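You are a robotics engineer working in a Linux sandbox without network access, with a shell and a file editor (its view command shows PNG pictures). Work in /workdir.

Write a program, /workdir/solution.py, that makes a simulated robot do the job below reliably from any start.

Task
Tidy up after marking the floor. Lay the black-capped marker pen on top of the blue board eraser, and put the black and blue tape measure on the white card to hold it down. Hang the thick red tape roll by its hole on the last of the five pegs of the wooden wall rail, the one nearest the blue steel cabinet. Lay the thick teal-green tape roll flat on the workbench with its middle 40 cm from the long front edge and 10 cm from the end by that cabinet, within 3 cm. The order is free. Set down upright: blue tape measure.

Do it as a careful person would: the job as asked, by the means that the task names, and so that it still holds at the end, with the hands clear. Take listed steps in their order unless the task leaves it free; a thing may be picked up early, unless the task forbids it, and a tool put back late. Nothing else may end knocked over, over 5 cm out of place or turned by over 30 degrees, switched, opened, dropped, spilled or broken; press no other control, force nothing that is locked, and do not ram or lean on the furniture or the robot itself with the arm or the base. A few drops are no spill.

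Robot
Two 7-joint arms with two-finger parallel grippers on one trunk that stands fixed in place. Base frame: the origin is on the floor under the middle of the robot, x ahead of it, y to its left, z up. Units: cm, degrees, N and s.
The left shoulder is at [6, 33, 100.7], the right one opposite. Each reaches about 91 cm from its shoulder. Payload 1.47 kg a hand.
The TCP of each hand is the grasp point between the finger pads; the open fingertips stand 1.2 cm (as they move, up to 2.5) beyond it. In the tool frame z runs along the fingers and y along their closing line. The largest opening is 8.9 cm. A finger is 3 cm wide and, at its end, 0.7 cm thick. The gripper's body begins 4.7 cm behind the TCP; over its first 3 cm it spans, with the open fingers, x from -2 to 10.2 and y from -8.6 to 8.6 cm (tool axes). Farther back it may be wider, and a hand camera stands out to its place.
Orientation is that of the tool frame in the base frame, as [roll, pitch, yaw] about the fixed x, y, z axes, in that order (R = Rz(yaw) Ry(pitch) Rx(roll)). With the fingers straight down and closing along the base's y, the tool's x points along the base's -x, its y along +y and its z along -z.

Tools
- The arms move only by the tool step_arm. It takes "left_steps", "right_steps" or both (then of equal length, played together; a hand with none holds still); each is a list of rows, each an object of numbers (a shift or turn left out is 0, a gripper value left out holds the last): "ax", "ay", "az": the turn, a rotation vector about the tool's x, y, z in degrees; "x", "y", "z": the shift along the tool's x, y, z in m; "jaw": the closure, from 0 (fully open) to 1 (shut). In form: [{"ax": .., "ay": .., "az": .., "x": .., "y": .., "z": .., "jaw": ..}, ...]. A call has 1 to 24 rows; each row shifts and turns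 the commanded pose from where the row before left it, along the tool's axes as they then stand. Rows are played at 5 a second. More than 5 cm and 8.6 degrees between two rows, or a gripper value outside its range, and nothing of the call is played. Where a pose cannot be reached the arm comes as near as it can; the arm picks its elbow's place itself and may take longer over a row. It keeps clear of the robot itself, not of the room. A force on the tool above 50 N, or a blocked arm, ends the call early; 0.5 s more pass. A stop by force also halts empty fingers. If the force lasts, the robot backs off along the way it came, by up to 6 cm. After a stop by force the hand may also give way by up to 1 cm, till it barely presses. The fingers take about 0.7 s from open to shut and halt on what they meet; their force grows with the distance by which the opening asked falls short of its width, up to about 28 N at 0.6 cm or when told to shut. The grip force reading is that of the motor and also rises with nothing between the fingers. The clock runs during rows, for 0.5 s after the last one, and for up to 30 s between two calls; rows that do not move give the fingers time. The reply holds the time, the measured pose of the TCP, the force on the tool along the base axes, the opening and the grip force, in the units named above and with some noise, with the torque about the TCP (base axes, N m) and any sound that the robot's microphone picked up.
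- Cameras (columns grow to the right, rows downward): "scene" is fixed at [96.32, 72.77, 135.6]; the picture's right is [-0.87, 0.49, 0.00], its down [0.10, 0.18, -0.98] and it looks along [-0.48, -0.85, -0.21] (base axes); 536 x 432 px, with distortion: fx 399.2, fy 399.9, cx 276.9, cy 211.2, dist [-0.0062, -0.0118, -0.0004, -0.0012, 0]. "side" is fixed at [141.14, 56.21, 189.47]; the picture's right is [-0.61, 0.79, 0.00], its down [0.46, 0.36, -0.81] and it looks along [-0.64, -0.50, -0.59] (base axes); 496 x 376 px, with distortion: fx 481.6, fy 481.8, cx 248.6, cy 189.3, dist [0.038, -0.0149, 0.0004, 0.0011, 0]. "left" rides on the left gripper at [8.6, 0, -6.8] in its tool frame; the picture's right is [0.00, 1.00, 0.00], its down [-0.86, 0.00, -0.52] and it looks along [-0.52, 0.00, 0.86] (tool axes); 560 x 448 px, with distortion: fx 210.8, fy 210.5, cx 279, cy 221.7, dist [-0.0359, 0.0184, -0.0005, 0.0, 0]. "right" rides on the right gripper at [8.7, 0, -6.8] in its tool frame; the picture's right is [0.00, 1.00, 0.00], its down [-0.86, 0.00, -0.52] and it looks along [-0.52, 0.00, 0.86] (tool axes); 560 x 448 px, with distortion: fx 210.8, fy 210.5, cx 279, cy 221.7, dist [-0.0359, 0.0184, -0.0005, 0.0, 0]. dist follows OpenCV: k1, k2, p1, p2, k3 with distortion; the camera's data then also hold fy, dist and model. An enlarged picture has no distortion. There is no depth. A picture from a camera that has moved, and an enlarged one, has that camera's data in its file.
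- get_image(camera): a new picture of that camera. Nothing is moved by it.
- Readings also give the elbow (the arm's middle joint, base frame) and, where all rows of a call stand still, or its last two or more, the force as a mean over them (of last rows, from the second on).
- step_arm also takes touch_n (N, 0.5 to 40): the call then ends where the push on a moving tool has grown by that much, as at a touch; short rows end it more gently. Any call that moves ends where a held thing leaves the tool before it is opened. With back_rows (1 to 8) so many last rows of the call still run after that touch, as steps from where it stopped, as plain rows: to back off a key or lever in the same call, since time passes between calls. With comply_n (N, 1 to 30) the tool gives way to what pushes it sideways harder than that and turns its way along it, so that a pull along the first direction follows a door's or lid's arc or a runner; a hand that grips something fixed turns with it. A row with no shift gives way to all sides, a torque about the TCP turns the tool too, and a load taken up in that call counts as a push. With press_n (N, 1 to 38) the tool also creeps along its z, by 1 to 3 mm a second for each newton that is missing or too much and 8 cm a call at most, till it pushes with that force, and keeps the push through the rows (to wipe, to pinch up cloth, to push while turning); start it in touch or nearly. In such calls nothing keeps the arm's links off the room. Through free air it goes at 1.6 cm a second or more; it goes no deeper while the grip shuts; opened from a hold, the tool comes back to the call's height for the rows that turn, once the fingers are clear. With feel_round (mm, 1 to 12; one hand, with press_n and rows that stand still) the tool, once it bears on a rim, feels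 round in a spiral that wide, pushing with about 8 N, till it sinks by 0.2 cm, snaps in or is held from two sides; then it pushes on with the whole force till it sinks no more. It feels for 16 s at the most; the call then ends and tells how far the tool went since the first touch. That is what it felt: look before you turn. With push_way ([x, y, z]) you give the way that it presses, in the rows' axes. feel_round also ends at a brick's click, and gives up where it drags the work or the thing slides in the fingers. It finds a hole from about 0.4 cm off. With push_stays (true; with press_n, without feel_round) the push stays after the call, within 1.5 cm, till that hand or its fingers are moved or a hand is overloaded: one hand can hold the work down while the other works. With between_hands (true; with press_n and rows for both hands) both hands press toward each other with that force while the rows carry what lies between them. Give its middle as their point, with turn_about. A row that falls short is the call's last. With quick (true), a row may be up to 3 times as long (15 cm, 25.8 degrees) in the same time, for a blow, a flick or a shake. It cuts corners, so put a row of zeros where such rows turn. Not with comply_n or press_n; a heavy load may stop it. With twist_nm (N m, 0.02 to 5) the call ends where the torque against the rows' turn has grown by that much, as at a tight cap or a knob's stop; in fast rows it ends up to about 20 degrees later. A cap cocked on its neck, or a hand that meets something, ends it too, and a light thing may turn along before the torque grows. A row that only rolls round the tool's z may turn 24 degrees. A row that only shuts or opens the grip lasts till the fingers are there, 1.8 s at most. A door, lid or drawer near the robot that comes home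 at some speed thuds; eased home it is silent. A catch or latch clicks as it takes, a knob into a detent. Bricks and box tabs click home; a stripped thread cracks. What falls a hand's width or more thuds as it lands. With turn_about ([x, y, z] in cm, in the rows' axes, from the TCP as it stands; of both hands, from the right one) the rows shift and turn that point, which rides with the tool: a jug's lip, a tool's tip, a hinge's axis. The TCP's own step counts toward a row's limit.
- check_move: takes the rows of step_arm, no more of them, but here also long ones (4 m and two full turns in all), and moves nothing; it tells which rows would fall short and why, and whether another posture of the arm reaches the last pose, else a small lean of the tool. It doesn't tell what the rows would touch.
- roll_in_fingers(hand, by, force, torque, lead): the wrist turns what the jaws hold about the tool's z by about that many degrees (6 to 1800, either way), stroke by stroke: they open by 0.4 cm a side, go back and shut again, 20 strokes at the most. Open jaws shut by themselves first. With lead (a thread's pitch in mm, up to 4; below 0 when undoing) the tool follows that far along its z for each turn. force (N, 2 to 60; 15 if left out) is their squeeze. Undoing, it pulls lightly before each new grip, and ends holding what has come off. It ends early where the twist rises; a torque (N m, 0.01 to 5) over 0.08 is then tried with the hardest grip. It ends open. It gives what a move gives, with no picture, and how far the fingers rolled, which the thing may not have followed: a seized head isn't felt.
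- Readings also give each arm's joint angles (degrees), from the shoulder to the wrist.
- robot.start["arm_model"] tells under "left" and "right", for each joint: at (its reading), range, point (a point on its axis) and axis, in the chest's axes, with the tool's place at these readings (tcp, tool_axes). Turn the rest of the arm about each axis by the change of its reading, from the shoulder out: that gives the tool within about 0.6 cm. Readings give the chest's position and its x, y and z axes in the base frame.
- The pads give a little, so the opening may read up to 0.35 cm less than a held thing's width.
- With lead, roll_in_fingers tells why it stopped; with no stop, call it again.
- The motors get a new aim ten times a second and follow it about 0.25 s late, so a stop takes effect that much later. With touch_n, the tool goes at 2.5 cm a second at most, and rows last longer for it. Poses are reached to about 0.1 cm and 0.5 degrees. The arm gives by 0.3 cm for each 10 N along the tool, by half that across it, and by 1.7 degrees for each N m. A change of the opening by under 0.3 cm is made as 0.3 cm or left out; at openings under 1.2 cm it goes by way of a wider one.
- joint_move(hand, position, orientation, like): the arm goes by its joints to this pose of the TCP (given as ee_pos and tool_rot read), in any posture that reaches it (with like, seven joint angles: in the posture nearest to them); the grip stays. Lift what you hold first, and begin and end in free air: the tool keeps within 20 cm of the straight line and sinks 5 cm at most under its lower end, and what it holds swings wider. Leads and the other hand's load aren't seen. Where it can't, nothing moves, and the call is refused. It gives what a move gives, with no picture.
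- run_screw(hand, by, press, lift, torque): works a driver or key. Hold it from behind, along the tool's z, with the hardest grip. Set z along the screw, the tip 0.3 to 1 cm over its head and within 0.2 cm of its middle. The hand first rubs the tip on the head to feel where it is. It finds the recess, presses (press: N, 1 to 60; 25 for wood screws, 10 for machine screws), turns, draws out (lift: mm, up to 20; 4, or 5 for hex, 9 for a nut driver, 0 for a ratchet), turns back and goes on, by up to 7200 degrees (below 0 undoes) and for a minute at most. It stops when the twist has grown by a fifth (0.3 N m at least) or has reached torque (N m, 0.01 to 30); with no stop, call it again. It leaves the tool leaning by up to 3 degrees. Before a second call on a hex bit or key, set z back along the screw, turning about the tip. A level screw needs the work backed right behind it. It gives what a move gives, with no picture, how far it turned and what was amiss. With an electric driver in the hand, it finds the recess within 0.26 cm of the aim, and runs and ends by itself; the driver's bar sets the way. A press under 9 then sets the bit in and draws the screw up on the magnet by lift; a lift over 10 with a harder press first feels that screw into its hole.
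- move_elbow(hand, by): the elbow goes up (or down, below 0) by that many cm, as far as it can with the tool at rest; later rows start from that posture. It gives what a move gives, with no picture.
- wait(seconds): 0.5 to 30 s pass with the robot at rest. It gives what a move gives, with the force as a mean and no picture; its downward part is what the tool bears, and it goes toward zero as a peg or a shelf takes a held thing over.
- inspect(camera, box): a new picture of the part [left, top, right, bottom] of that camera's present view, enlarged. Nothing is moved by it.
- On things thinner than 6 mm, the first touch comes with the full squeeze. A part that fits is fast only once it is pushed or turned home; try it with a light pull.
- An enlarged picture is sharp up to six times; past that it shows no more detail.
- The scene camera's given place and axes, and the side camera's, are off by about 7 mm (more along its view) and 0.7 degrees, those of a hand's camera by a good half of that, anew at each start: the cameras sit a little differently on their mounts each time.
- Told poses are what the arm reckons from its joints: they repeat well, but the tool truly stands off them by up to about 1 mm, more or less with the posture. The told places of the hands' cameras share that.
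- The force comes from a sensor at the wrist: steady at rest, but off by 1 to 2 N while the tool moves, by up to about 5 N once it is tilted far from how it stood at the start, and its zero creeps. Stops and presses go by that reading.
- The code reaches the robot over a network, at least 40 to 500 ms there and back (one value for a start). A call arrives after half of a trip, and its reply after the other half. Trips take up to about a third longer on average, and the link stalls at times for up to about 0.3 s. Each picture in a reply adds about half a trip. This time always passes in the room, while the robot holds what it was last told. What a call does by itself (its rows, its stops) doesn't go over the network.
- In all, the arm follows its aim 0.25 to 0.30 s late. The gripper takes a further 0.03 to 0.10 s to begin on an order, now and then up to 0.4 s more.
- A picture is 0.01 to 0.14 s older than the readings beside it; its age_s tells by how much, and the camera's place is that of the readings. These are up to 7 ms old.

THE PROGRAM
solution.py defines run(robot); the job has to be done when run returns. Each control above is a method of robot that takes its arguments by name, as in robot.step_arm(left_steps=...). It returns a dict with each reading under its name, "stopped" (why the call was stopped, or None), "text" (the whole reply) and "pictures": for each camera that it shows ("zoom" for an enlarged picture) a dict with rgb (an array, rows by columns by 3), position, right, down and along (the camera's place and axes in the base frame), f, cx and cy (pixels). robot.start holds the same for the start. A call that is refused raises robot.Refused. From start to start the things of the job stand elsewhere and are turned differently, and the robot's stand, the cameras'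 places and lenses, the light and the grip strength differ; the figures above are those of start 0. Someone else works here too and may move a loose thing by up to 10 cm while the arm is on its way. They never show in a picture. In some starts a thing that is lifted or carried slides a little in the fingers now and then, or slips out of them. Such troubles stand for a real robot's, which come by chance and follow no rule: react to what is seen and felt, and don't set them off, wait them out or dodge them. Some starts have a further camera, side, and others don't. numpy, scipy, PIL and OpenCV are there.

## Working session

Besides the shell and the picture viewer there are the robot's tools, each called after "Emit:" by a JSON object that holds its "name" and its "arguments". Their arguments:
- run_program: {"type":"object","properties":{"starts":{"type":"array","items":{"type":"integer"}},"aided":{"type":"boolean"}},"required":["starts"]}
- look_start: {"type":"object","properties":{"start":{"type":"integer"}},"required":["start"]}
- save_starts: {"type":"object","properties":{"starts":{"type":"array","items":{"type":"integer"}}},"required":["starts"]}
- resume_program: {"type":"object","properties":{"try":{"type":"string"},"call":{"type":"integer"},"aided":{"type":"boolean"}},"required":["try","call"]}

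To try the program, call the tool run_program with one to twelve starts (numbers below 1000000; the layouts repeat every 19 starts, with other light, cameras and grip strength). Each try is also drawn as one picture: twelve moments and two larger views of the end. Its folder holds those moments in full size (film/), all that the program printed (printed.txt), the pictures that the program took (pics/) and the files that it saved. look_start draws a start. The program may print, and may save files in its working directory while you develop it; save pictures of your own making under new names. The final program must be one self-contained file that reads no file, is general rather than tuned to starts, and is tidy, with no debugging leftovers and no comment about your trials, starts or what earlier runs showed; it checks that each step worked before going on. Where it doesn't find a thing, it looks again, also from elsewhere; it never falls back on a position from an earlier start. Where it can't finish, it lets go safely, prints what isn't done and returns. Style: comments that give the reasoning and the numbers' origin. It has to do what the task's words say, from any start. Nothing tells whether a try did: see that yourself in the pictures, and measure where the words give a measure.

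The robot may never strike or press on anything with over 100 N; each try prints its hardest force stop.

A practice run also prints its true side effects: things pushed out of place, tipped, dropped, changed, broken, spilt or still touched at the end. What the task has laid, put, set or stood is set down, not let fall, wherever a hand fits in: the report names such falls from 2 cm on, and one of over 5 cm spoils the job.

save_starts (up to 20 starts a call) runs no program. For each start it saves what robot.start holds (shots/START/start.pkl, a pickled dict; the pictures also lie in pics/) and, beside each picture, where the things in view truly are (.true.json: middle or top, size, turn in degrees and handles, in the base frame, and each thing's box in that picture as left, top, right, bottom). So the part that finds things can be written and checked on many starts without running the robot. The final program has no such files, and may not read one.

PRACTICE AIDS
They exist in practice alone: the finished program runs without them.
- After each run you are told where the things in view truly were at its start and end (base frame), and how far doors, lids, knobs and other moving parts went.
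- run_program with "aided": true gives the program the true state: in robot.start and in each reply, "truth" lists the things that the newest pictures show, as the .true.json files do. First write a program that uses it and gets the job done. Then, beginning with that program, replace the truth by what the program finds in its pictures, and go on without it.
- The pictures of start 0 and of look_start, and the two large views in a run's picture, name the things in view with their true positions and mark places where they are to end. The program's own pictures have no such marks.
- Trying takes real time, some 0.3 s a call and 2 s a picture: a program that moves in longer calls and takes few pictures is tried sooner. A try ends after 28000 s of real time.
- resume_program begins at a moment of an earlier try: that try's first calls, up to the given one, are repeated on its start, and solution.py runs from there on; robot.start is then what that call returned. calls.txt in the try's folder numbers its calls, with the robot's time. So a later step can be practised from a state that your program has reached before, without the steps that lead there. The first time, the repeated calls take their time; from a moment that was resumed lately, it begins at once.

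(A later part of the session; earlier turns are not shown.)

```bash
cd /workdir && cat parts/40_motion.py parts/50_plan.py
```

```text
# ---------------------------------------------------------------------------------------------
# Moving
# ---------------------------------------------------------------------------------------------

class Body:
    """The robot: readings, checked moves, and what each hand holds."""

    def __init__(self, robot, room):
        self.robot, self.room, self.reading = robot, room, robot.start
        self.arms = {hand: Arm(hand, robot.start) for hand in HANDS}
        self.held = {}  # hand -> (name, pose in the tool's frame, opening when it was gripped)
        self.balked = []  # (hand, tool pose) that did not work out, to be avoided from then on

    def tool(self, hand):
        R = Rotation.from_euler("xyz", self.reading[hand + "_tool_rot"], degrees=True).as_matrix()
        return pose(self.reading[hand + "_ee_pos"], R)

    def joints(self, hand):
        return np.array(self.reading[hand + "_joint angles"]) * self.arms[hand].sign

    def opening(self, hand):
        return self.reading[hand + "_opening"]

    def balls(self, hand, q):
        arm = self.arms[hand]
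        centres, radii = arm.balls(q)
        return (np.concatenate([centres, apply(arm.tool_at(q), GRIPPER_BALLS[0])], -2),
                np.concatenate([radii, GRIPPER_BALLS[1]]))

    def arm_gap(self, hand, q, others=True, skip=()):
        """Free room round the arm's links in each posture: to the room and to the robot itself."""
        def apart(a, ra, b, rb):
            return (norm(a[..., :, None, :] - b[..., None, :, :], axis=-1) - ra[:, None] - rb).min((-1, -2))

        centres, radii = self.balls(hand, q)
        links, link_radii = centres[..., 1:12, :], radii[1:12]
        gap = np.minimum(self.room.gap(links, skip), links[..., 2] - TOP)
        gap = np.minimum((gap - link_radii).min(-1), apart(centres, radii, *MAST_BALLS))
        column = self.arms[hand].shoulder - np.outer([0, 8, 16], UP)
        gap = np.minimum(gap, apart(centres[..., 8:, :], radii[8:], column, np.array([8, 6.5, 6.5])))
        gap = np.minimum(gap, apart(centres[..., 10:, :], radii[10:], centres[..., 1:4, :], radii[1:4]))
        if others:
            other = HANDS[hand == "left"]
            gap = np.minimum(gap, apart(centres, radii, *self.balls(other, self.joints(other))) - 3)
        return gap

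    def hand_gap(self, hand, M):
        """Free room round the gripper, and round what it holds, in each pose."""
        points = gripper_points(self.opening(hand))
        if hand in self.held:
            name, in_hand, _ = self.held[hand]
            points = np.vstack([points, apply(in_hand, hull_points(name))])
        points = apply(M, points)
        return np.minimum(self.room.gap(points), points[..., 2] - TOP).min(-1)

    def note(self, hand, reply):
        """Keep the readings, and notice a thing that has left the fingers."""
        self.reading = reply
        if hand in self.held and self.opening(hand) < self.held[hand][2] - 0.8:
            raise Trouble(f"the {self.held.pop(hand)[0]} slipped out of the fingers")
        return reply["stopped"]

    def follow(self, hand, way, touch=None):
        """Play the poses as rows. With touch, stop at that force and tell whether it came;
        without, anything that ends the move early is a trouble."""
        steps = inv(np.concatenate([self.tool(hand)[None], way[:-1]])) @ way
        turns = Rotation.from_matrix(steps[:, :3, :3]).as_rotvec(degrees=True)
        rows = [dict(zip(("x", "y", "z", "ax", "ay", "az"), map(float, (*step[:3, 3] / 100, *swing))))
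                for step, swing in zip(steps, turns)]
        guard = {} if touch is None else {"touch_n": touch}
        for first in range(0, len(rows), 24):
            stopped = self.note(hand, self.robot.step_arm(**{hand + "_steps": rows[first:first + 24]}, **guard))
            if stopped and touch is not None:
                return True
            if stopped:
                raise Trouble(f"the {hand} arm was stopped: {stopped}")
        if norm(self.tool(hand)[:3, 3] - way[-1, :3, 3]) > 1.0 or angle_between(self.tool(hand), way[-1]) > 4:
            self.balked.append((hand, way[-1]))
            raise Trouble(f"the {hand} arm fell short of its pose")
        return False

    def glide(self, hand, goal, row=2.5, touch=None):
        """Go straight to the pose, in rows of that length."""
        start = self.tool(hand)
        count = int(max(norm(goal[:3, 3] - start[:3, 3]) / row, angle_between(start, goal) / 6)) + 1
        return self.follow(hand, between(start, goal, np.linspace(0, 1, count + 1)[1:]), touch)

    def set_opening(self, hand, opening):
        row = {"jaw": float(np.clip(1 - opening / WIDEST, 0, 1))}
        self.reading = self.robot.step_arm(**{hand + "_steps": [row]})

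    def swing_is_free(self, hand, a, b):
        """Whether the straight way in joint space is clear. It may begin or end tighter than the
        usual margin, but must not get tighter than its ends on the way."""
        q = np.linspace(a, b, int(np.abs(b - a).max() / 2) + 3)
        for gap, margin in ((self.arm_gap(hand, q), 1.0), (self.hand_gap(hand, self.arms[hand].tool_at(q)), 2.0)):
            if gap.min() < min(margin, gap[0] - 0.2, gap[-1] - 0.2):
                return False
        return True

    def route(self, hand, goal):
        """Postures that lead to the goal: directly, or by way of higher, drawn-in ones."""
        arm, start = self.arms[hand], self.joints(hand)

        def detours(q):
            M = arm.tool_at(q)
            inward = unit((arm.shoulder - M[:3, 3]) * [1, 1, 0])
            vias, costs = arm.posture(shifted(M, grid((4, 9, 16), (0, 7, 15)) @ [UP, inward]))
            return list(vias[np.isfinite(costs)])

        firsts, lasts = detours(start), detours(goal)
        tucked = [np.array([q[0], -10, 0, 85, 0, 105, q[6]]) for q in (start, goal)]
        ways = [[]] + [[via] for via in firsts + lasts + tucked] \
            + [list(pair) for pair in itertools.product(firsts + tucked[:1], lasts + tucked[1:])]

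        def length(way):
            tcp = arm.tool_at(np.array([start, *way, goal]))[:, :3, 3]
            return norm(np.diff(tcp, axis=0), axis=1).sum() + 5 * len(way) \
                + 0.1 * np.abs(np.diff([start, *way, goal], axis=0)).max(1).sum()

        known = {}

        def free(a, b):
            key = a.tobytes() + b.tobytes()
            if key not in known:
                known[key] = self.swing_is_free(hand, a, b)
            return known[key]

        # As a last resort, postures scattered about the middle of the way and drawn in.
        scatter = np.random.default_rng(0).normal(0, [25, 20, 15, 20, 15, 15, 40], (60, 7))
        middles = ((start + goal) / 4 + np.mean(tucked, 0) / 2 + scatter).clip(*(arm.limits + [8, -8]).T)
        for way in sorted(ways, key=length) + sorted(([via] for via in middles), key=length):
            if all(free(a, b) for a, b in itertools.pairwise([start, *way, goal])):
                return way + [goal]
        self.balked.append((hand, arm.tool_at(goal)))
        raise NoWay(f"no free way for the {hand} arm")

    def carry(self, hand, goal):
        """The straight way in joint space, in gentle rows: 12 cm and 30 degrees a second."""
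        arm, start = self.arms[hand], self.joints(hand)
        way = arm.tool_at(np.linspace(start, goal, 21))
        most = max(max(norm(b[:3, 3] - a[:3, 3]) / 2.5, angle_between(a, b) / 6) for a, b in itertools.pairwise(way))
        self.follow(hand, arm.tool_at(np.linspace(start, goal, int(20 * most) + 2)[1:]))

    def swing(self, hand, goal):
        """The same way with an empty hand. It is halved where the tool strays too far from a
        straight line for joint_move, and played as rows where that is still refused."""
        arm, start = self.arms[hand], self.joints(hand)
        tcp = arm.tool_at(np.linspace(start, goal, 15))[:, :3, 3]
        strays = norm(tcp - np.linspace(tcp[0], tcp[-1], 15), axis=1).max() > 14
        sinks = tcp[:, 2].min() < min(tcp[0, 2], tcp[-1, 2]) - 3
        if (strays or sinks) and np.abs(goal - start).max() > 20:
            self.swing(hand, (start + goal) / 2)
            self.swing(hand, goal)
            return
        M = arm.tool_at(goal)
        try:
            reply = self.robot.joint_move(
                hand=hand, position=M[:3, 3].tolist(), like=(goal * arm.sign).tolist(),
                orientation=Rotation.from_matrix(M[:3, :3]).as_euler("xyz", degrees=True).tolist())
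        except self.robot.Refused:
            self.carry(hand, goal)
            return
        if self.note(hand, reply):
            raise Trouble(f"the {hand} arm was stopped: {reply['stopped']}")

    def travel(self, hand, goal):
        """Go through free air to a posture, with the other arm out of the way."""
        self.park(HANDS[hand == "left"])
        for q in self.route(hand, goal):
            (self.carry if hand in self.held else self.swing)(hand, q)

    def park(self, hand):
        """Draw the arm in, high up, and turn it away from the other one."""
        outward, now = (1 if hand == "left" else -1), self.joints(hand)
        choices = np.array([[outward * away, -35, 0, 105, 0, 110, now[6]] for away in (50, 35, 20, 0)])
        gaps = np.minimum(self.arm_gap(hand, choices, others=False),
                          self.hand_gap(hand, self.arms[hand].tool_at(choices)))
        goal = choices[np.minimum(gaps, 3).argmax()]
        if norm(self.arms[hand].tool_at(goal)[:3, 3] - self.tool(hand)[:3, 3]) > 3:
            for q in self.route(hand, goal):
                self.swing(hand, q)


# ---------------------------------------------------------------------------------------------
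# Choosing grips, goals and viewpoints
# ---------------------------------------------------------------------------------------------

class Grips:
    """Ways to hold a thing: tool poses in the thing's frame, with the width between the pads, the
    opening to come in with, and a cost for being less sure than the best one."""

    def __init__(self, name):
        half, rows = HALF[name], []
        if name in ROLLS:
            # A roll is wider than the jaws, so its wall is pinched. The flat inner pad bears on
            # the round core with its two edges.
            inner = np.sqrt(HOLE ** 2 - FINGER ** 2)
            wall = pose([0, (inner + half[0]) / 2, half[2] - 1.0], DOWN)
            for flip, tilt, around in grid((0, 180), (0, -12, 12, -24, 24, -35, 35), SPINS):
                rows.append((pose(R=Rz(around)) @ wall @ pose(R=Rz(flip) @ Ry(tilt)),
                             half[0] - inner, 5.0, (tilt / 14) ** 2))
        elif name == "marker":
            # The tips end just above the bench, so that they reach well below the barrel's middle.
            for flip, tilt, opening, along in grid((0, 180), (0, -10, 10, -20, 20), (5.0, 3.4), (0, -2, 2, -4, 4)):
                lowest = fingertip(2) * np.cos(np.radians(tilt)) + FINGER * abs(np.sin(np.radians(tilt)))
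                rows.append((pose([along, 0, lowest + 0.25 - half[2]], DOWN @ Rz(flip) @ Ry(tilt)),
                             1.8, opening, (tilt / 8) ** 2 + 0.7 * abs(along) + 1.5 * (opening < 5)))
        else:
            # Across its faces by choice; end to end where those cannot be reached.
            for around, tilt in grid((0, 90, 180, 270), (0, -15, 15, -25, 25, -35, 35, -45, 45, -55, 55)):
                endwise = around % 180 > 0
                rows.append((pose(R=DOWN @ Rz(around) @ Ry(tilt)) @ pose([0, 0, -0.8]),
                             7.2 if endwise else 3.2, WIDEST if endwise else 6.5, (tilt / 35) ** 2 + 3 * endwise))
            # Fallen on its side, it needs a grip that clears the bench before and after a quarter turn.
            for around, tilt in grid((90, 270), (-58, -32, 32, 58)):
                R = DOWN @ Rz(around) @ Ry(tilt)
                rows.append((pose([0, -1.1 * np.sign(R[1, 2]), 0.5], R), 7.2, WIDEST, 7.0))
            # Or one from its upper face, only to bring it to where such a grip can be had.
            for side, around, tilt in grid((-90, 90), (0, 90, 180, 270), (0, -20, 20, -35, 35, -48, 48)):
                rows.append((pose(R=Rx(side)) @ pose([0, 0, 1.1], DOWN @ Rz(around) @ Ry(tilt)),
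                             7.2 if around % 180 else 6.7, WIDEST, 8 + (tilt / 35) ** 2))
        self.tool, self.width, self.opening, self.cost = map(np.array, zip(*rows))


SPINS = np.arange(0.0, 360, 15)
GRIPS = {name: Grips(name) for name in ("red roll", "tape measure", "teal roll", "marker")}
HOVER = 8.0  # over a grip: the hand camera's axis crosses the tool's about there
LIFT = 6.0  # things are carried low, so that one that slips does not fall far


def hover_over(arm, M, height=HOVER):
    """Above the pose, and a little nearer the shoulder where the arm is nearly stretched."""
    out = (M[..., :3, 3] - arm.shoulder) * [1, 1, 0]
    inward = np.interp(norm(out, axis=-1, keepdims=True), (62, 68), (0, 0.3)) * height
    return shifted(M, height * UP - inward * unit(out))


class Planner:
    def __init__(self, body):
        self.body, self.room = body, body.room

    def reach_cost(self, hand, *ways, skip=()):
        """Cost of passing straight through these poses (each an array of choices) in one posture."""
        arm = self.body.arms[hand]
        q, cost = arm.posture(np.stack(ways))
        cost = cost.max(0)
        live = np.isfinite(cost)
        q = q[:, live]
        flips = np.abs(q - q[0]).max((0, 2)) > 90
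        tight = self.body.arm_gap(hand, q, others=False, skip=skip).min(0) < 0
        cost[live] += np.where(flips | tight, np.inf, 0)
        for M in (M for balked_hand, M in self.body.balked if balked_hand == hand):
            off = np.stack(ways) - M
            cost += 8 * ((norm(off[..., :3, 3], axis=-1) < 3) & (norm(off[..., :3, :3], axis=(-1, -2)) < 0.5)).any(0)
        return cost

    def low_cost(self, hand, M, opening, skip):
        """Cost of tool poses down among the things: for tightness there and on the way up, and for reach."""
        body = apply(M, body_points(opening))
        points = np.concatenate([apply(M, finger_points(opening)), body], -2)
        gap = np.minimum(*[self.room.gap(points + rise * UP, (*skip, "card")).min(-1) for rise in (0, 2.5)])
        gap = np.minimum(gap, body[..., 2].min(-1) - TOP)
        wide = apply(M, np.vstack([body_points(WIDEST), ring(6.5, (-8, -18), 8)]))
        to_post = norm((wide - self.body.arms[HANDS[hand == "left"]].shoulder)[..., :2], axis=-1).min(-1)
        live = (gap > 0.3) & (points[..., 2].min(-1) > TOP + 0.15) & (to_post > POST)
        cost = np.where(live, np.maximum(0, 2.2 - gap) ** 2, np.inf)
        if live.any():
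            cost[live] += self.reach_cost(hand, M[live], hover_over(self.body.arms[hand], M[live]))
        return cost

    def grip_costs(self, hand, name, at):
        grips = GRIPS[name]
        cost = grips.cost.copy()
        for opening in np.unique(grips.opening):
            same = grips.opening == opening
            cost[same] += self.low_cost(hand, at @ grips.tool[same], opening, (name,))
        return cost

    def goals(self, name):
        """Poses that the thing may end in, and what each costs."""
        room, rest = self.room, HALF[name][2] * UP
        if name == "red roll":
            # With the upper face to the room, wholly behind the peg's bend. It may be held a
            # little askew, since the peg is near the end of the arm's reach.
            spin, yaw, pitch = grid(SPINS, (0, -8, 8, -16, 16, -24, 24), (0, -8)).T
            R = Rz(yaw) @ Ry(pitch) @ Ry(-90) @ Rz(spin)
            return room.peg @ pose([HALF[name][2] + 1.2, 0, 0], R), (yaw / 12) ** 2 + (pitch / 6) ** 2
        if name == "teal roll":  # half the task's tolerance may be spent on a crowded spot
            spin, dx, dy = grid(SPINS, (0, -1.2, 1.2), (0, -1.2, 1.2)).T
            goals = pose(room.on_bench(TEAL_SPOT[0] + dx, TEAL_SPOT[1] + dy) + rest, Rz(spin))
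            cost = 4 * np.hypot(dx, dy) + 10 * (room.gap(apply(goals, hull_points(name)), (name,)).min(-1) < 0.4)
        elif name == "marker":  # along the eraser, so that all of it is borne
            goals, cost = room.things["eraser"] @ pose(rest + HALF["eraser"][2] * UP, Rz([0, 180])), 0
        else:
            spin, along = grid(SPINS, (0, -1.5, 1.5)).T
            goals = room.things["card"] @ pose(np.outer(along, [1, 0, 0]) + rest + HALF["card"][2] * UP, Rz(spin))
            cost = 0.4 * np.sin(np.radians(spin)) ** 2 + np.abs(along)
        gap = room.gap(apply(goals, hull_points(name)), (name, "card", BEARER.get(name))).min(-1)
        return goals, cost + np.where(gap > 0.4, 0, np.inf)

    def hanging_way(self, goal, grip):
        """Tool poses well away from the peg, just before it, round it, and resting on it."""
        toward_grip, out = unit(goal[..., :3, :2] @ grip[:2, 3]), -self.room.peg[:3, 0]
        # The inner finger narrows the hole on its side, and the peg's tip stands up. The last
        # bit of the way in is made while sinking, when the tip is past the finger's link.
        inside = shifted(goal @ grip, 0.8 * toward_grip + 0.6 * UP + 1.2 * out)
        return (shifted(inside, 18 * out), shifted(inside, 9.5 * out), inside,
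                shifted(goal @ grip, -(HOLE - 0.4) * UP))

    def put_costs(self, hand, name, grip, width, goals, cost):
        """Cost of bringing the thing, held so, to each of these goals."""
        if goals[0, 2, 3] > TOP + HANGING:
            # A finger in the top of the hole would lie between the roll and the peg.
            high = unit(goals[:, :3, :2] @ grip[:2, 3])[:, 2] > 0.1
            reach = self.reach_cost(hand, *self.hanging_way(goals, grip), skip=("rail and pegs",))
            return cost + np.where(high, np.inf, reach)
        return cost + self.low_cost(hand, goals @ grip, min(width + 2, WIDEST), (name, BEARER.get(name)))

    def choose(self, name, at, goals, hands=HANDS):
        """The cheapest (cost, hand, grip's index) that takes the thing from there to one of the goals."""
        grips, best = GRIPS[name], (np.inf, None, None)
        for hand in hands:
            cost, to_put = self.grip_costs(hand, name, at), {}
            for i in np.argsort(cost):
                if cost[i] >= best[0]:
                    break
                # Grips that differ only by a turn about a roll's axis have the same goals.
                kind = i // len(SPINS) if name in ROLLS else i
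                if kind not in to_put:
                    to_put[kind] = self.put_costs(hand, name, grips.tool[i], grips.width[i], *goals).min()
                best = min(best, (cost[i] + to_put[kind], hand, i), key=lambda choice: choice[0])
        return best

    def free_spots(self, name, near):
        """Places on the bench with room for the thing and the fingers, the best first."""
        spots = self.room.on_bench(*grid(range(10, 50, 4), range(10, 60, 4)).T)
        around = spots[:, None] + ring(HALF[name][0] / 2, (0.1,), 6), spots[:, None] + ring(HALF[name][0], (0.1,))
        gap = self.room.gap(np.concatenate(around, 1), (name,)).min(-1)
        gap = np.minimum(gap, norm(spots - self.room.on_bench(*TEAL_SPOT), axis=1) - 6 - HALF[name][0])
        reach = np.mean([norm(spots - arm.shoulder, axis=1) for arm in self.body.arms.values()], axis=0)
        cost = 0.2 * norm(spots - near, axis=1) + np.abs(reach - 50) * 0.3 - 2 * np.minimum(gap, 5)
        return [spots[i] for i in np.argsort(cost) if gap[i] > 1.0]

    def spot_goals(self, name, spot, R):
        """Goals for resting on a spot of the bench in the attitude R, turned any way."""
        return pose(spot + half_height(name, pose(R=R)) * UP, Rz(SPINS) @ R), 0 * SPINS

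    def stopover(self, name):
        """Goals on a free spot from which a new grip does the rest; the right way up if possible."""
        at, goals = self.room.things[name], self.goals(name)
        for R, spot in itertools.product((np.eye(3), at[:3, :3]), self.free_spots(name, at[:3, 3])[:24:4]):
            there, cost = self.spot_goals(name, spot, R)
            if self.choose(name, at, (there, cost))[1] is None:
                continue
            if np.isfinite(goals[1]).any():  # else it only has to make room for the others
                cost += np.repeat([self.choose(name, M, goals)[0] for M in there[::2]], 2)
            if self.choose(name, at, (there, cost))[1]:
                return there, cost
        return None

    def viewpoints(self, wanted, sights, cost, distance, avoid):
        """Hands and postures, the best first, that see the wanted points along one of these lines
        of sight (rotations whose z is the line), by choice away from the places to avoid."""
        spin, raised, stretch = grid(SPINS, (4, 13, 22), (1, 0.85, 1.15)).T
        camera = sights[:, None] @ Rz(spin) @ Ry(-raised)
        eyes = wanted.mean(0) - distance * stretch[:, None] * sights[:, None, :, 2]
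        # The picture reaches 1.3 sideways and 1.05 up for each unit ahead; the fingers fill its lower part.
        up, right, ahead = np.moveaxis((wanted - eyes[..., None, :]) @ camera, -1, 0)
        hidden = (np.abs(right) > 1.15 * ahead) | (up > 0.92 * ahead) | (up < -0.12 * ahead)
        cost = cost[:, None] + 25 * hidden.mean(-1) + 5 * np.abs(stretch - 1)
        cost = (cost + sum(6 * np.exp(-norm(eyes - eye, axis=-1) ** 2 / 150) for eye in avoid)).ravel()
        R = camera @ Ry(CAMERA_TILT)
        M, choices = pose(eyes - R @ CAMERA, R).reshape(-1, 4, 4), []
        for hand in (hand for hand in HANDS if hand not in self.body.held):
            q, strain = self.body.arms[hand].posture(M)
            total = cost + strain + np.abs(np.nan_to_num(q) - self.body.joints(hand)).max(1) / 100
            best = np.argsort(total)[:min(np.isfinite(total).sum(), 400)]
            free = (self.body.arm_gap(hand, q[best], others=False) > 2) & (self.body.hand_gap(hand, M[best]) > 4)
            choices += [(total[i], hand, q[i]) for i in best[free][:12:3]]
        return [choice[1:] for choice in sorted(choices, key=lambda choice: choice[0])]
```

```bash
cd /workdir && cat parts/60_view.py
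```

```text
# ---------------------------------------------------------------------------------------------
# How the things look, and what one picture says about a pose
# ---------------------------------------------------------------------------------------------

BRACKET_ROW = 355  # from here down the picture may show the camera's own bracket
GOOD_FIT = 0.45
BALL = unit(grid(*[(-1, 0, 1)] * 3))


def ramp(x, zero, one):
    return np.clip((x - zero) / (one - zero), 0, 1)


def prism(outline, low, high, count=2500):
    """Random points on a convex prism along z, each with its share of the surface as a vector."""
    rng = np.random.default_rng(0)
    edges = np.roll(outline, -1, 0) - outline
    lengths, fans = norm(edges, axis=1), (outline[:, 0] * edges[:, 1] - outline[:, 1] * edges[:, 0]) / 2
    areas = np.concatenate([lengths * (high - low), fans, fans])
    face = np.searchsorted(np.cumsum(areas), (np.arange(count) + 0.5) / count * areas.sum())
    kind, i = np.divmod(face, len(outline))
    a, b = rng.random((2, count))
    side = (kind == 0)[:, None]
    rim = outline[i] + a[:, None] * edges[i]
    points = np.where(side, np.c_[rim, low + b * (high - low)], np.c_[rim * np.sqrt(b)[:, None], np.where(kind == 1, low, high)])
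    normals = np.where(side, unit(np.c_[edges[i, 1], -edges[i, 0], 0 * a]), np.outer(2 * kind - 3, UP))
    order = rng.permutation(count)
    return points[order], normals[order] * areas.sum() / count


class Looks:
    """A thing's surface, as points with the colours that they may show, and the ways it can lie."""

    def __init__(self, name):
        a, b, c = HALF[name]
        self.rests, self.spins = [np.eye(3)], SPINS[:12]  # most look alike after half a turn
        if name in ROLLS:
            points, facets = prism(ring(a, (0,), 48)[:, :2], -c, c)
            tape = norm(points[:, :2], axis=1) > HOLE + 0.2  # the brown core tells nothing
            points, facets = points[tape], facets[tape]
            self.palettes, paint = [(name.split()[0],)], 0 * points[:, 0]
            self.rests.append(Ry(90))
        elif name == "marker":  # a black cap, a white barrel and a short black tail
            points, facets = (part @ Ry(90).T for part in prism(ring(b, (0,), 16)[:, :2], -a, a))
            self.palettes, paint = [("dark",), ("white",)], (points[:, 0] < 1.8) & (points[:, 0] > 0.7 - a)
            self.spins = SPINS
        elif name == "tape measure":  # square below and round above, with a blue button and a blue disc each side
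            profile = np.vstack([ring(1, (0,))[:13, :2] * [a, c], [-a, -c], [a, -c]])
            points, facets = (part @ Rx(90).T for part in prism(profile, -b, b))
            plain = norm(points[:, ::2], axis=1) > 1.8  # a label or the clip covers the discs' middles
            points, facets = points[plain], facets[plain]
            button = (points[:, 2] > 1.6) & (np.abs(points[:, 1]) < 1.0) & (np.abs(points[:, 0]) > 0.6)
            self.palettes, paint = [("dark",), ("dark", "blue")], button | (norm(points[:, ::2], axis=1) < 2.9)
            self.rests += [Rx(90), Rx(-90)]
        else:
            points, facets = prism(np.array([[a, b], [-a, b], [-a, -b], [a, -b]]), -c, c)
            self.palettes = [("white",)] if name == "card" else [("blue",), ("blue", "dark")]  # felt below
            paint = (points[:, 2] < 0.2) & (name == "eraser")
        self.points, self.facets, self.paint = points, facets, paint.astype(int)
        self.colours = set().union(*self.palettes)


LOOKS = {name: Looks(name) for name in ("red roll", "teal roll", "card", "eraser", "tape measure", "marker")}


class View:
    """A hand camera's picture, sorted into the colours that matter."""

    def __init__(self, picture):
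        self.rgb, self.eye = picture["rgb"], np.array(picture["position"])
        self.axes = np.array([picture["right"], picture["down"], picture["along"]])
        self.focal = np.array([picture["f"], picture.get("fy", picture["f"])])
        self.middle = np.array([picture["cx"], picture["cy"]])
        self.bend = picture.get("dist", (0, 0))[:2]
        self.size = np.array(picture["rgb"].shape[1::-1])
        self.blind = np.zeros(picture["rgb"].shape[:2], bool)
        self.seen = set()

        # Hues are told by channel ratios and brightness by the wood's, so exposure drops out.
        r, g, b = cv2.split(cv2.GaussianBlur(picture["rgb"].astype(np.float32), (0, 0), 0.8) + 8)
        redder, bluer, peak = np.log(r / g), np.log(b / g), np.maximum(np.maximum(r, g), b)
        woody = (redder > 0.05) & (redder < 0.4) & (bluer < -0.25)
        level = np.percentile(g[woody], 60) if woody.mean() > 0.02 else np.median(g)
        self.warmth = (r - b) / (peak + 0.5 * level)  # wood 0.35, in deep shadow 0.2; grey under 0.12
        red, blue = ramp(redder, 0.45, 0.7), ramp(bluer, 0.1, 0.28)
        teal = ramp(redder, -0.05, -0.4) * ramp(bluer, 0.0, -0.15)
        grey = ramp(self.warmth, 0.19, 0.11) * (1 - blue) * (1 - teal)
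        light = ramp(peak / level, 0.55, 0.9)
        yellow = ramp(bluer + 1.1 * redder, -0.33, -0.45)
        dark = np.maximum(grey * (1 - light), ramp(peak / level, 0.45, 0.3) * (1 - blue) * (1 - teal))
        # Blurred together, dark and wood keep the wood's hue; there the edge is half way in brightness.
        rim = cv2.dilate(dark, np.ones((5, 5))) * ramp(peak / level, 1.0, 0.7)
        dark = np.maximum(dark, rim * (1 - blue) * (1 - teal) * (1 - red))
        self.brightness = peak
        self.colour = {"red": red, "teal": teal, "blue": blue, "white": grey * light * (1 - dark), "dark": dark,
                       "wood": ramp(self.warmth, 0.14, 0.22) * (1 - red) * (1 - yellow) * (1 - dark)}

    def project(self, points):
        """Pixels of points (..., 3); what is behind or far beside the camera lands outside the picture."""
        local = (points - self.eye) @ self.axes.T
        flat = local[..., :2] / np.maximum(local[..., 2:], 1e-3)
        r2 = np.minimum(flat[..., :1] ** 2 + flat[..., 1:] ** 2, 4)
        pixels = self.middle + self.focal * flat * (1 + r2 * (self.bend[0] + r2 * self.bend[1]))
        return np.where(local[..., 2:] > 0.5, pixels, -9)

    def read(self, images, points, layer=0):
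        """Values of an image, or of those layers of several, at the points; 0 outside the picture."""
        pixels = self.project(points)
        inside = (pixels > 0).all(-1) & (pixels < self.size - 1).all(-1)
        u, v = np.moveaxis((pixels * inside[..., None] + 0.5).astype(int), -1, 0)
        return images.reshape(-1, *self.blind.shape)[layer, v, u] * inside

    def outline(self, points, grow=0):
        """Mask of the points' convex hull in the picture, grown by some pixels."""
        mask = np.zeros(self.blind.shape, np.uint8)
        points = points[(points - self.eye) @ self.axes[2] > 1]
        if len(points) > 2:
            hull = cv2.convexHull(self.project(points).clip(-9000, 9000).round().astype(np.int32))
            cv2.fillConvexPoly(mask, hull, 1)
            cv2.polylines(mask, [hull], True, 1, max(1, 2 * grow))
        return mask > 0

    def faces(self, points):
        """Whether a place is seen well enough to fit a thing there: close by, or not at a grazing angle."""
        sight = self.eye - points
        distance = norm(sight, axis=-1)
        return (distance < 22) | (distance < 85) & ((sight[..., 2] > 0.6 * distance) | (points[..., 2] > TOP + HANGING))

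    def rays(self):
        v, u = np.indices(self.blind.shape)
        flat = (np.dstack([u, v]) - self.middle) / self.focal
        r2 = (flat ** 2).sum(-1, keepdims=True)
        return unit(np.dstack([flat / (1 + r2 * (self.bend[0] + r2 * self.bend[1])), np.ones(u.shape)]) @ self.axes)


class Evidence:
    """What a view says for (+1) or against (-1) a thing's colours at each pixel; 0 where it cannot tell."""

    def __init__(self, view, name, outlines, off_bench):
        self.view, self.name, self.looks = view, name, LOOKS[name]
        unsure = {colour: view.blind | off_bench & (name not in ROLLS) for colour in self.looks.colours}
        hidden = view.blind.copy()
        for other, mask in outlines.items():
            if other not in ("card", BEARER.get(name)):  # those lie underneath
                hidden |= mask
            for colour in self.looks.colours & LOOKS[other].colours:
                unsure[colour] = unsure[colour] | mask
        votes, telling = [], []
        for palette in (*self.looks.palettes, self.looks.colours):
            sure = np.minimum(sum(view.colour[c] * ~unsure[c] for c in palette), 1)
            against = np.maximum(1 - sum(view.colour[c] for c in palette), 0) * ~hidden
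            # The pixel next to an edge is a blur of both sides, and does not count against it.
            votes.append(cv2.GaussianBlur(sure - cv2.erode(against, np.ones((3, 3))), (0, 0), 1.0))
            telling.append(sure + against)
        self.votes, self.telling, self.own = np.array(votes), np.array(telling), sure

    def weigh(self, M, count=None, grow=0.0):
        """Surface points of poses (..., 4, 4), and the part of the picture that each stands for."""
        scale = 1 + grow / HALF[self.name]
        points, facets = self.looks.points[:count] * scale, self.looks.facets[:count] * scale.prod() / scale
        eye = ((self.view.eye - M[..., :3, 3])[..., None, :] @ M[..., :3, :3])
        sight = eye - points
        area = np.maximum((sight * facets).sum(-1), 0) / (sight * sight).sum(-1) ** 1.5
        return apply(M, points), area

    def score(self, M, count=None):
        """The votes within the outline, as a share of the first pose's outline."""
        points, area = self.weigh(M, count)
        return (area * self.view.read(self.votes, points, self.looks.paint[:count])).sum(-1) / area[0].sum()

    def judge(self, M, count=None):
        """The share of the outline that the picture shows, and the fit there: 1 at best, less where
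        the colours are wrong or go on beyond the outline, as within something larger."""
        points, area = self.weigh(M, count)
        votes, shown = ((area * self.view.read(layers, points, self.looks.paint[:count])).sum(-1)
                        for layers in (self.votes, self.telling))
        wider, wider_area = self.weigh(M, count, 1.2)
        beyond = (wider_area * self.view.read(self.own, wider)).sum(-1) - (area * self.view.read(self.own, points)).sum(-1)
        beyond = np.maximum(beyond, 0) / (wider_area.sum(-1) - area.sum(-1))
        return shown / area.sum(-1), votes / (shown + 1e-9) - 1.5 * beyond

    def stands_alone(self, M):
        """What a new find needs as well: its surroundings in the picture, and the colour that tells
        it from any other dark thing or a deep shadow."""
        colour, least = {"tape measure": ("blue", 0.02), "marker": ("white", 0.25)}.get(self.name, ("dark", 0))
        points, area = self.weigh(M, 800)
        share = (area * self.view.read(self.view.colour[colour], points)).sum() / area.sum()
        return share >= least and self.view.read(~self.view.blind, self.weigh(M, 800, 1.2)[0]).mean() > 0.85

    def refine(self, start, moves, step=0.8):
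        """Climb to the best pose; moves(M, steps) gives its neighbours, a step being about a cm.
        A slight pull toward the start holds it there in ways that the picture leaves open."""
        M, steps, gone = start, grid(*[(0, -1, 1)] * 3), np.zeros(3)
        for _ in range(25):
            tried, far = moves(M, step * steps), gone + step * steps
            best = (self.score(tried, 800 if step > 0.3 else None) - 0.008 * norm(far, axis=1)).argmax()
            M, gone, step = tried[best], far[best], step if best else step / 2
            if step < 0.07:
                break
        return M
```

```bash
cd /workdir && cat parts/70_eyes.py
```

```text
# ---------------------------------------------------------------------------------------------
# Finding the bench, the things and the peg
# ---------------------------------------------------------------------------------------------

CELLS = np.mgrid[0:BENCH_DEPTH, 0:110].astype(float) + 0.5  # the bench's near part, in square cm
PEG = np.array([[-1.3, 0, 1.3], [-0.4, 0, 0.4]] + [[x, 0, 0] for x in range(0, 10, 2)])  # its end, then its rod
PEG_SPACING = 23


class Mount:
    """Where a hand camera really sits. Its told place is off by up to a centimetre, which shows in
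    where the open pads appear: they are dark, whatever is behind them from picture to picture."""

    def __init__(self):
        self.brightness, self.shift = 0, np.zeros(3)

    def learn(self, view, tool):
        self.brightness = self.brightness + view.brightness
        # One pad's outline as the camera sees it: up the outer side, over the tip, down the inner side.
        inner, tip = WIDEST / 2, 1.1
        corners = np.array([[FINGER, inner + 0.95, tip - 3.2], [FINGER, inner + 0.75, tip], [FINGER, inner, tip],
                            [-FINGER, inner, tip], [-FINGER, inner, tip - 3.2]])
        points = np.concatenate([np.linspace(a, b, 10)[1:-1] for a, b in itertools.pairwise(corners)])
        along = np.repeat(np.diff(corners, axis=0), 8, axis=0)

        def contrast(shifts, side):
            here, on = (view.project(apply(tool, p * [1, side, 1] - shifts[:, None])) for p in (points, points + along / 50))
            out = 1.5 * unit(on - here)[..., ::-1] * [-side, side]
            outside, inside = (ndimage.map_coordinates(self.brightness, (here + step).T[::-1], order=1) for step in (out, -out))
            return (outside - inside).sum(0)

        self.shift = np.zeros(3)
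        for step in (0.2, 0.04):
            shifts = self.shift + step * grid(*[range(-7, 8)] * 3)
            self.shift = shifts[(contrast(shifts, 1) + contrast(shifts, -1)).argmax()]


class Eyes:
    """Takes pictures and keeps the room up to date with them."""

    def __init__(self, body):
        self.body, self.room = body, body.room
        self.mounts = {hand: Mount() for hand in HANDS}
        for hand in HANDS:
            if hand in body.reading["pictures"] and body.opening(hand) > WIDEST - 0.15:
                self.mounts[hand].learn(View(body.reading["pictures"][hand]), body.tool(hand))
        self.rims, self.cabinet = np.zeros((0, 5)), np.zeros((0, 3))
        self.doubt = {}  # of each thing's pose: the range it was seen from, over the share shown
        self.bare, self.covered = np.zeros((2, *CELLS.shape[1:]), bool)

    def picture(self, hand):
        """A view from the camera's true place, with the robot's own parts blanked out."""
        view = View(self.body.robot.get_image(camera=hand)["pictures"][hand])
        tool, opening = self.body.tool(hand), self.body.opening(hand)
        if opening > WIDEST - 0.15:
            self.mounts[hand].learn(view, tool)
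        view.eye += tool[:3, :3] @ self.mounts[hand].shift
        view.blind[BRACKET_ROW:] = True
        pads, links = finger_points(opening), body_points(opening)[:12]
        for side in (-1, 1):
            pad = pads[pads[:, 1] * side > 0]
            roots = np.vstack([pad[pad[:, 2] < pad[:, 2].min() + 0.1], links[links[:, 1] * side > 0], [2, 2 * side, -4.7]])
            view.blind |= view.outline(apply(tool, pad), 2) | view.outline(apply(tool, roots), 6)
        for arm in HANDS:
            centres, radii = self.body.balls(arm, self.body.joints(arm))
            for centre, radius in zip(centres[:8 if arm == hand else None], radii):
                view.blind |= view.outline(centre + radius * BALL)
        return view

    def look(self, hand):
        view = self.picture(hand)
        if view.eye[2] > TOP + 23 and view.axes[2, 2] < -0.6:
            self.note_rims(view)
            self.find_bench()
        if self.room.bench is not None:
            self.find_things(view, hand)
        return view

    def note_rims(self, view):
        """Lay the picture flat on the top's plane, and keep where the wood ends and where it is blue."""
        cell = 0.4
        x, y = np.mgrid[-10:140:cell, -80:130:cell]
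        plane = np.dstack([x, y, TOP + 0 * x])
        known = ndimage.binary_erosion(view.read(~view.blind, plane), iterations=3)
        wood, blue = (view.read(view.colour[colour] * ~view.blind, plane) for colour in ("wood", "blue"))
        self.cabinet = np.vstack([self.cabinet, np.dstack([x, y, blue])[::8, ::8][known[::8, ::8]]])
        labels, count = ndimage.label(ndimage.binary_opening(wood > 0.5, iterations=2))
        if count:
            top = ndimage.binary_fill_holes(labels == np.bincount(labels.ravel())[1:].argmax() + 1)
            rim = top & ~ndimage.binary_erosion(top) & known
            inward = unit(np.dstack(np.gradient(ndimage.gaussian_filter(top * 1.0, 3)))[rim])
            sight = view.eye - plane[rim]
            # Seen from outside, the top's wooden side, 4 cm high, shows too and makes it look larger.
            side = 4 * np.maximum(0, -(sight[:, :2] * inward).sum(1)) / sight[:, 2]
            weight = (50 / norm(sight, axis=1)) ** 2 / (1 + side)
            edge = plane[rim][:, :2] + (side[:, None] - 0.4 * cell) * inward
            self.rims = np.vstack([self.rims, np.c_[edge, inward, weight]])

    def find_bench(self):
        """The corner is where two straight rims meet, with the blue cabinet beyond the second."""
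        def longest_rim(way):
            facing = self.rims[self.rims[:, 2:4] @ way > 0.9]
            facing = facing[np.argsort(facing[:, :2] @ way)]
            across = facing[:, :2] @ way
            ends = np.searchsorted(across, across + 1.5)
            first = (ends - np.arange(len(ends))).argmax() if len(ends) else None
            return facing if first is None else facing[first:ends[first]]

        def misses(guess):
            R = Rz(guess[2])[:2, :2]
            return np.concatenate([(rim[:, :2] - guess[:2]) @ way * rim[:, 4] for rim, way in zip(rims, R.T)])

        most = 0
        for yaw in np.arange(-100, 100, 0.5):
            R = Rz(yaw)[:2, :2]
            front, end = longest_rim(R[:, 0]), longest_rim(R[:, 1])
            if min(len(front), len(end)) > 40 and len(front) * len(end) > most:
                corner = R @ [np.mean(front[:, :2] @ R[:, 0]), np.mean(end[:, :2] @ R[:, 1])]
                x, y = ((self.cabinet[:, :2] - corner) @ R).T
                beyond = self.cabinet[(x > 12) & (x < BENCH_DEPTH) & (y < -4) & (y > -30), 2]
                if len(beyond) > 8 and beyond.mean() > 0.3:
                    most, rims, guess = len(front) * len(end), (front, end), [*corner, yaw]
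        if most:
            x, y, yaw = least_squares(misses, guess, loss="soft_l1", f_scale=0.3).x
            self.room.bench = pose([x, y, TOP], Rz(yaw))

    def find_things(self, view, hand):
        room, held = self.room, self.body.held.get(hand, (None,))[0]
        # Off the bench the floor, the cabinet and the robot have the same colours as the things.
        rays = view.rays()
        hits = room.local(view.eye + rays * ((TOP - view.eye[2]) / np.minimum(rays[..., 2:], -1e-3)))
        off_bench = (hits[..., 0] < 0.5) | (hits[..., 0] > BENCH_DEPTH - 1) | (hits[..., 1] < 0.5) | (hits[..., 1] > 200)
        outlines = {}

        def trace(name, M):
            outlines[name] = view.outline(apply(M, LOOKS[name].points[:400] * (1 + 0.3 / HALF[name])), 2)

        def evidence(name):
            return Evidence(view, name, {other: mask for other, mask in outlines.items() if other != name}, off_bench)

        if held in ROLLS:
            self.refit_held(hand, evidence(held))
        if held:
            trace(held, self.body.tool(hand) @ self.body.held[hand][1])
        for name, M in room.things.items():
            trace(name, M)
        for name in (name for name in LOOKS if name != held):
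            self.update(name, evidence(name))
            outlines.pop(name, None)
            if name in room.things:
                trace(name, room.things[name])
        self.map_clutter(view, outlines.values())

    def update(self, name, evidence):
        """Confirm or correct the thing's pose, search for it if it is not there, or forget it."""
        things, view, old = self.room.things, evidence.view, self.room.things.get(name)
        guesses, old_fit = [], 1
        afar = self.doubt.get(name, 0) > 40  # then it may be something else, or lying and not standing
        if old is not None and view.faces(old[:3, 3]) and evidence.judge(old)[0] > 0.35:
            old_fit = evidence.judge(old)[1]
            guesses = self.settle(evidence, [old], 0.35)
        elif old is not None and not afar:
            return
        if afar or not guesses:
            guesses += [M for M in self.settle(evidence, self.candidates(evidence), 0.5) if evidence.stands_alone(M)]
        if not guesses:
            if old_fit < -0.1:
                del things[name]
            return
        shown, fit = evidence.judge(np.array(guesses))
        best = np.argmax(fit + 0.3 * shown + [0.08 * M[2, 2] for M in guesses])  # in doubt, the usual way up
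        doubt = norm(guesses[best][:3, 3] - view.eye) / shown[best]
        if old is None or doubt < 1.3 * self.doubt.get(name, FAR) or fit[best] > old_fit + 0.35:
            things[name], self.doubt[name] = guesses[best], doubt
        view.seen.add(name)

    def settle(self, evidence, guesses, least_shown):
        """The guesses, refined, that the picture bears out."""
        def slide(M, steps):
            spin = steps[:, 2] * 8 * (evidence.name not in ROLLS or abs(M[2, 2]) < 0.9)
            return pose(M[:3, 3] + steps * [1, 1, 0], Rz(spin) @ M[:3, :3])

        refined = [evidence.refine(M, shifted if M[2, 3] > TOP + HANGING else slide) for M in guesses]
        if evidence.name in ROLLS:  # one that stands on edge is gripped from the face toward the robot
            refined = [M @ pose(R=Rx(180 * (M[:2, 2] @ M[:2, 3] > 10))) for M in refined]
        return [M for M in refined if (np.array(evidence.judge(M)) > [least_shown, GOOD_FIT]).all()]

    def candidates(self, evidence):
        """The few most promising poses, from a coarse sweep over the bench and the thing's bearer."""
        name, looks, room = evidence.name, evidence.looks, self.room
        spots = room.on_bench(*grid(np.arange(0.5, BENCH_DEPTH - 2, 1.0), np.arange(0.5, 90, 1.0)).T)
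        reach = np.min([norm(spots - arm.shoulder, axis=1) for arm in self.body.arms.values()], axis=0)
        spots = spots[evidence.view.faces(spots) & (reach < 88)]
        if name == "marker" and "eraser" in room.things:
            spots[gap_to_thing("eraser", room.things["eraser"], spots + UP) < 0, 2] += SIZE["eraser"][2]
        guesses = []
        for rest in looks.rests:
            flat_roll = name in ROLLS and rest[2, 2] > 0.9
            middles = spots + half_height(name, pose(R=rest)) * UP
            probes = ring(HOLE + 1 if name in ROLLS else 2.4 * (name == "tape measure"), (HALF[name][2] / 2,), 6)
            middles = middles[evidence.view.read(evidence.own, middles[:, None] + probes @ rest.T).max(-1, initial=0) > 0.3]
            guesses.append(pose(middles[:, None], Rz(looks.spins[:1 if flat_roll else None]) @ rest).reshape(-1, 4, 4))
        if name == "red roll" and room.peg is not None:
            guesses.append(room.peg @ pose(grid((3, 5, 7, 9), (0,), (0.4 - HOLE,)), Ry(-90)))
        guesses = np.concatenate(guesses)
        for count, keep in ((60, 1500), (300, 200)):
            if len(guesses):
                shown, fit = np.concatenate([evidence.judge(part, count) for part in np.array_split(guesses, len(guesses) // 3000 + 1)], 1)
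                merit = fit * np.minimum(shown, 0.7)
                guesses = guesses[[i for i in np.argsort(-merit)[:keep] if merit[i] > 0.05]]
        chosen = []
        for M in guesses:
            if len(chosen) < 6 and all(norm(M[:3, 3] - other[:3, 3]) > 2.5 or angle_between(M, other) > 40 for other in chosen):
                chosen.append(M)
        return chosen

    def refit_held(self, hand, evidence):
        """Between flat pads a thing can only slide along them and turn about their closing line."""
        name, in_hand, opening = self.body.held[hand]
        tool = self.body.tool(hand)

        def creep(M, steps):
            return tool @ pose(steps * [1, 0, 1], Ry(8 * steps[:, 1])) @ inv(tool) @ M

        M = evidence.refine(tool @ in_hand, creep, 0.4)
        if evidence.judge(M)[1] > GOOD_FIT:
            self.body.held[hand] = (name, inv(tool) @ M, opening)

    def map_clutter(self, view, outlines):
        """Whatever has only ever been seen to cover the wood, and is none of the job's things."""
        cells = self.room.on_bench(*CELLS)
        clear = ~view.blind
        for mask in outlines:
            clear &= ~mask
        wood = view.read(view.colour["wood"], cells)
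        clear = view.read(clear, cells)
        self.bare |= clear & (wood > 0.6)
        self.covered |= clear & (wood < 0.3)
        for name, M in self.room.things.items():
            middle = cells + (M[2, 3] - TOP) * UP
            self.covered &= (gap_to_thing(name, M, middle) > 2) & (norm(middle - M[:3, 3], axis=-1) > HOLE)
        self.room.clutter = CELLS[:, ndimage.binary_opening(self.covered & ~self.bare, np.ones((3, 3)))].T

    def find_peg(self, views):
        """The rail's last peg: a dark rod with a pale, upturned end, in all of these views."""
        def standing_out(view, channel, full):
            plane = np.ascontiguousarray(view.rgb[..., channel])
            ratio = np.log((plane + 8.0) / (cv2.medianBlur(plane, 21) + 8.0))
            return cv2.GaussianBlur(ramp(ratio, 0, full) * ~view.blind, (0, 0), 1.5)

        def along(bends, offsets):
            return apply(self.room.bench, bends[:, None] + offsets)

        def merit(images, bends, offsets):
            return np.array([view.read(image, along(bends, offsets)).mean(1) for view, image in zip(views, images)])

        # Against the orange wood the rod is darkest in red, and its end brightest in blue.
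        rods, ends = ([standing_out(view, *cue) for view in views] for cue in ((0, -0.5), (2, 0.7)))
        bends = np.mgrid[BENCH_DEPTH - 20:BENCH_DEPTH - 7:0.35, -5:50:0.35, 25:55:0.35].reshape(3, -1).T
        bends = bends[merit(ends, bends, PEG[:1]).min(0) > 0.15]
        end, rod = merit(ends, bends, PEG[:1]), merit(rods, bends, PEG[1:])
        good = rod.min(0) > 0.3
        if not good.any():
            return
        bends, fit = bends[good], (end + rod).mean(0)[good]
        last = bends[:, 1] < bends[:, 1].min() + 3
        bend = np.average(bends[last], axis=0, weights=np.maximum(fit[last] - 0.85 * fit[last].max(), 0))
        # It is the last one only if the rail's wood gives way to the wall before another could follow.
        face = along(bend[None], [[BENCH_DEPTH - 2 - bend[0], -by, 0] for by in (7, PEG_SPACING - 1)])[0]
        if any(view.read(~view.blind, face).all() and np.diff(view.read(view.warmth, face))[0] < -0.12 for view in views):
            self.room.peg = self.room.bench @ pose(bend)
```

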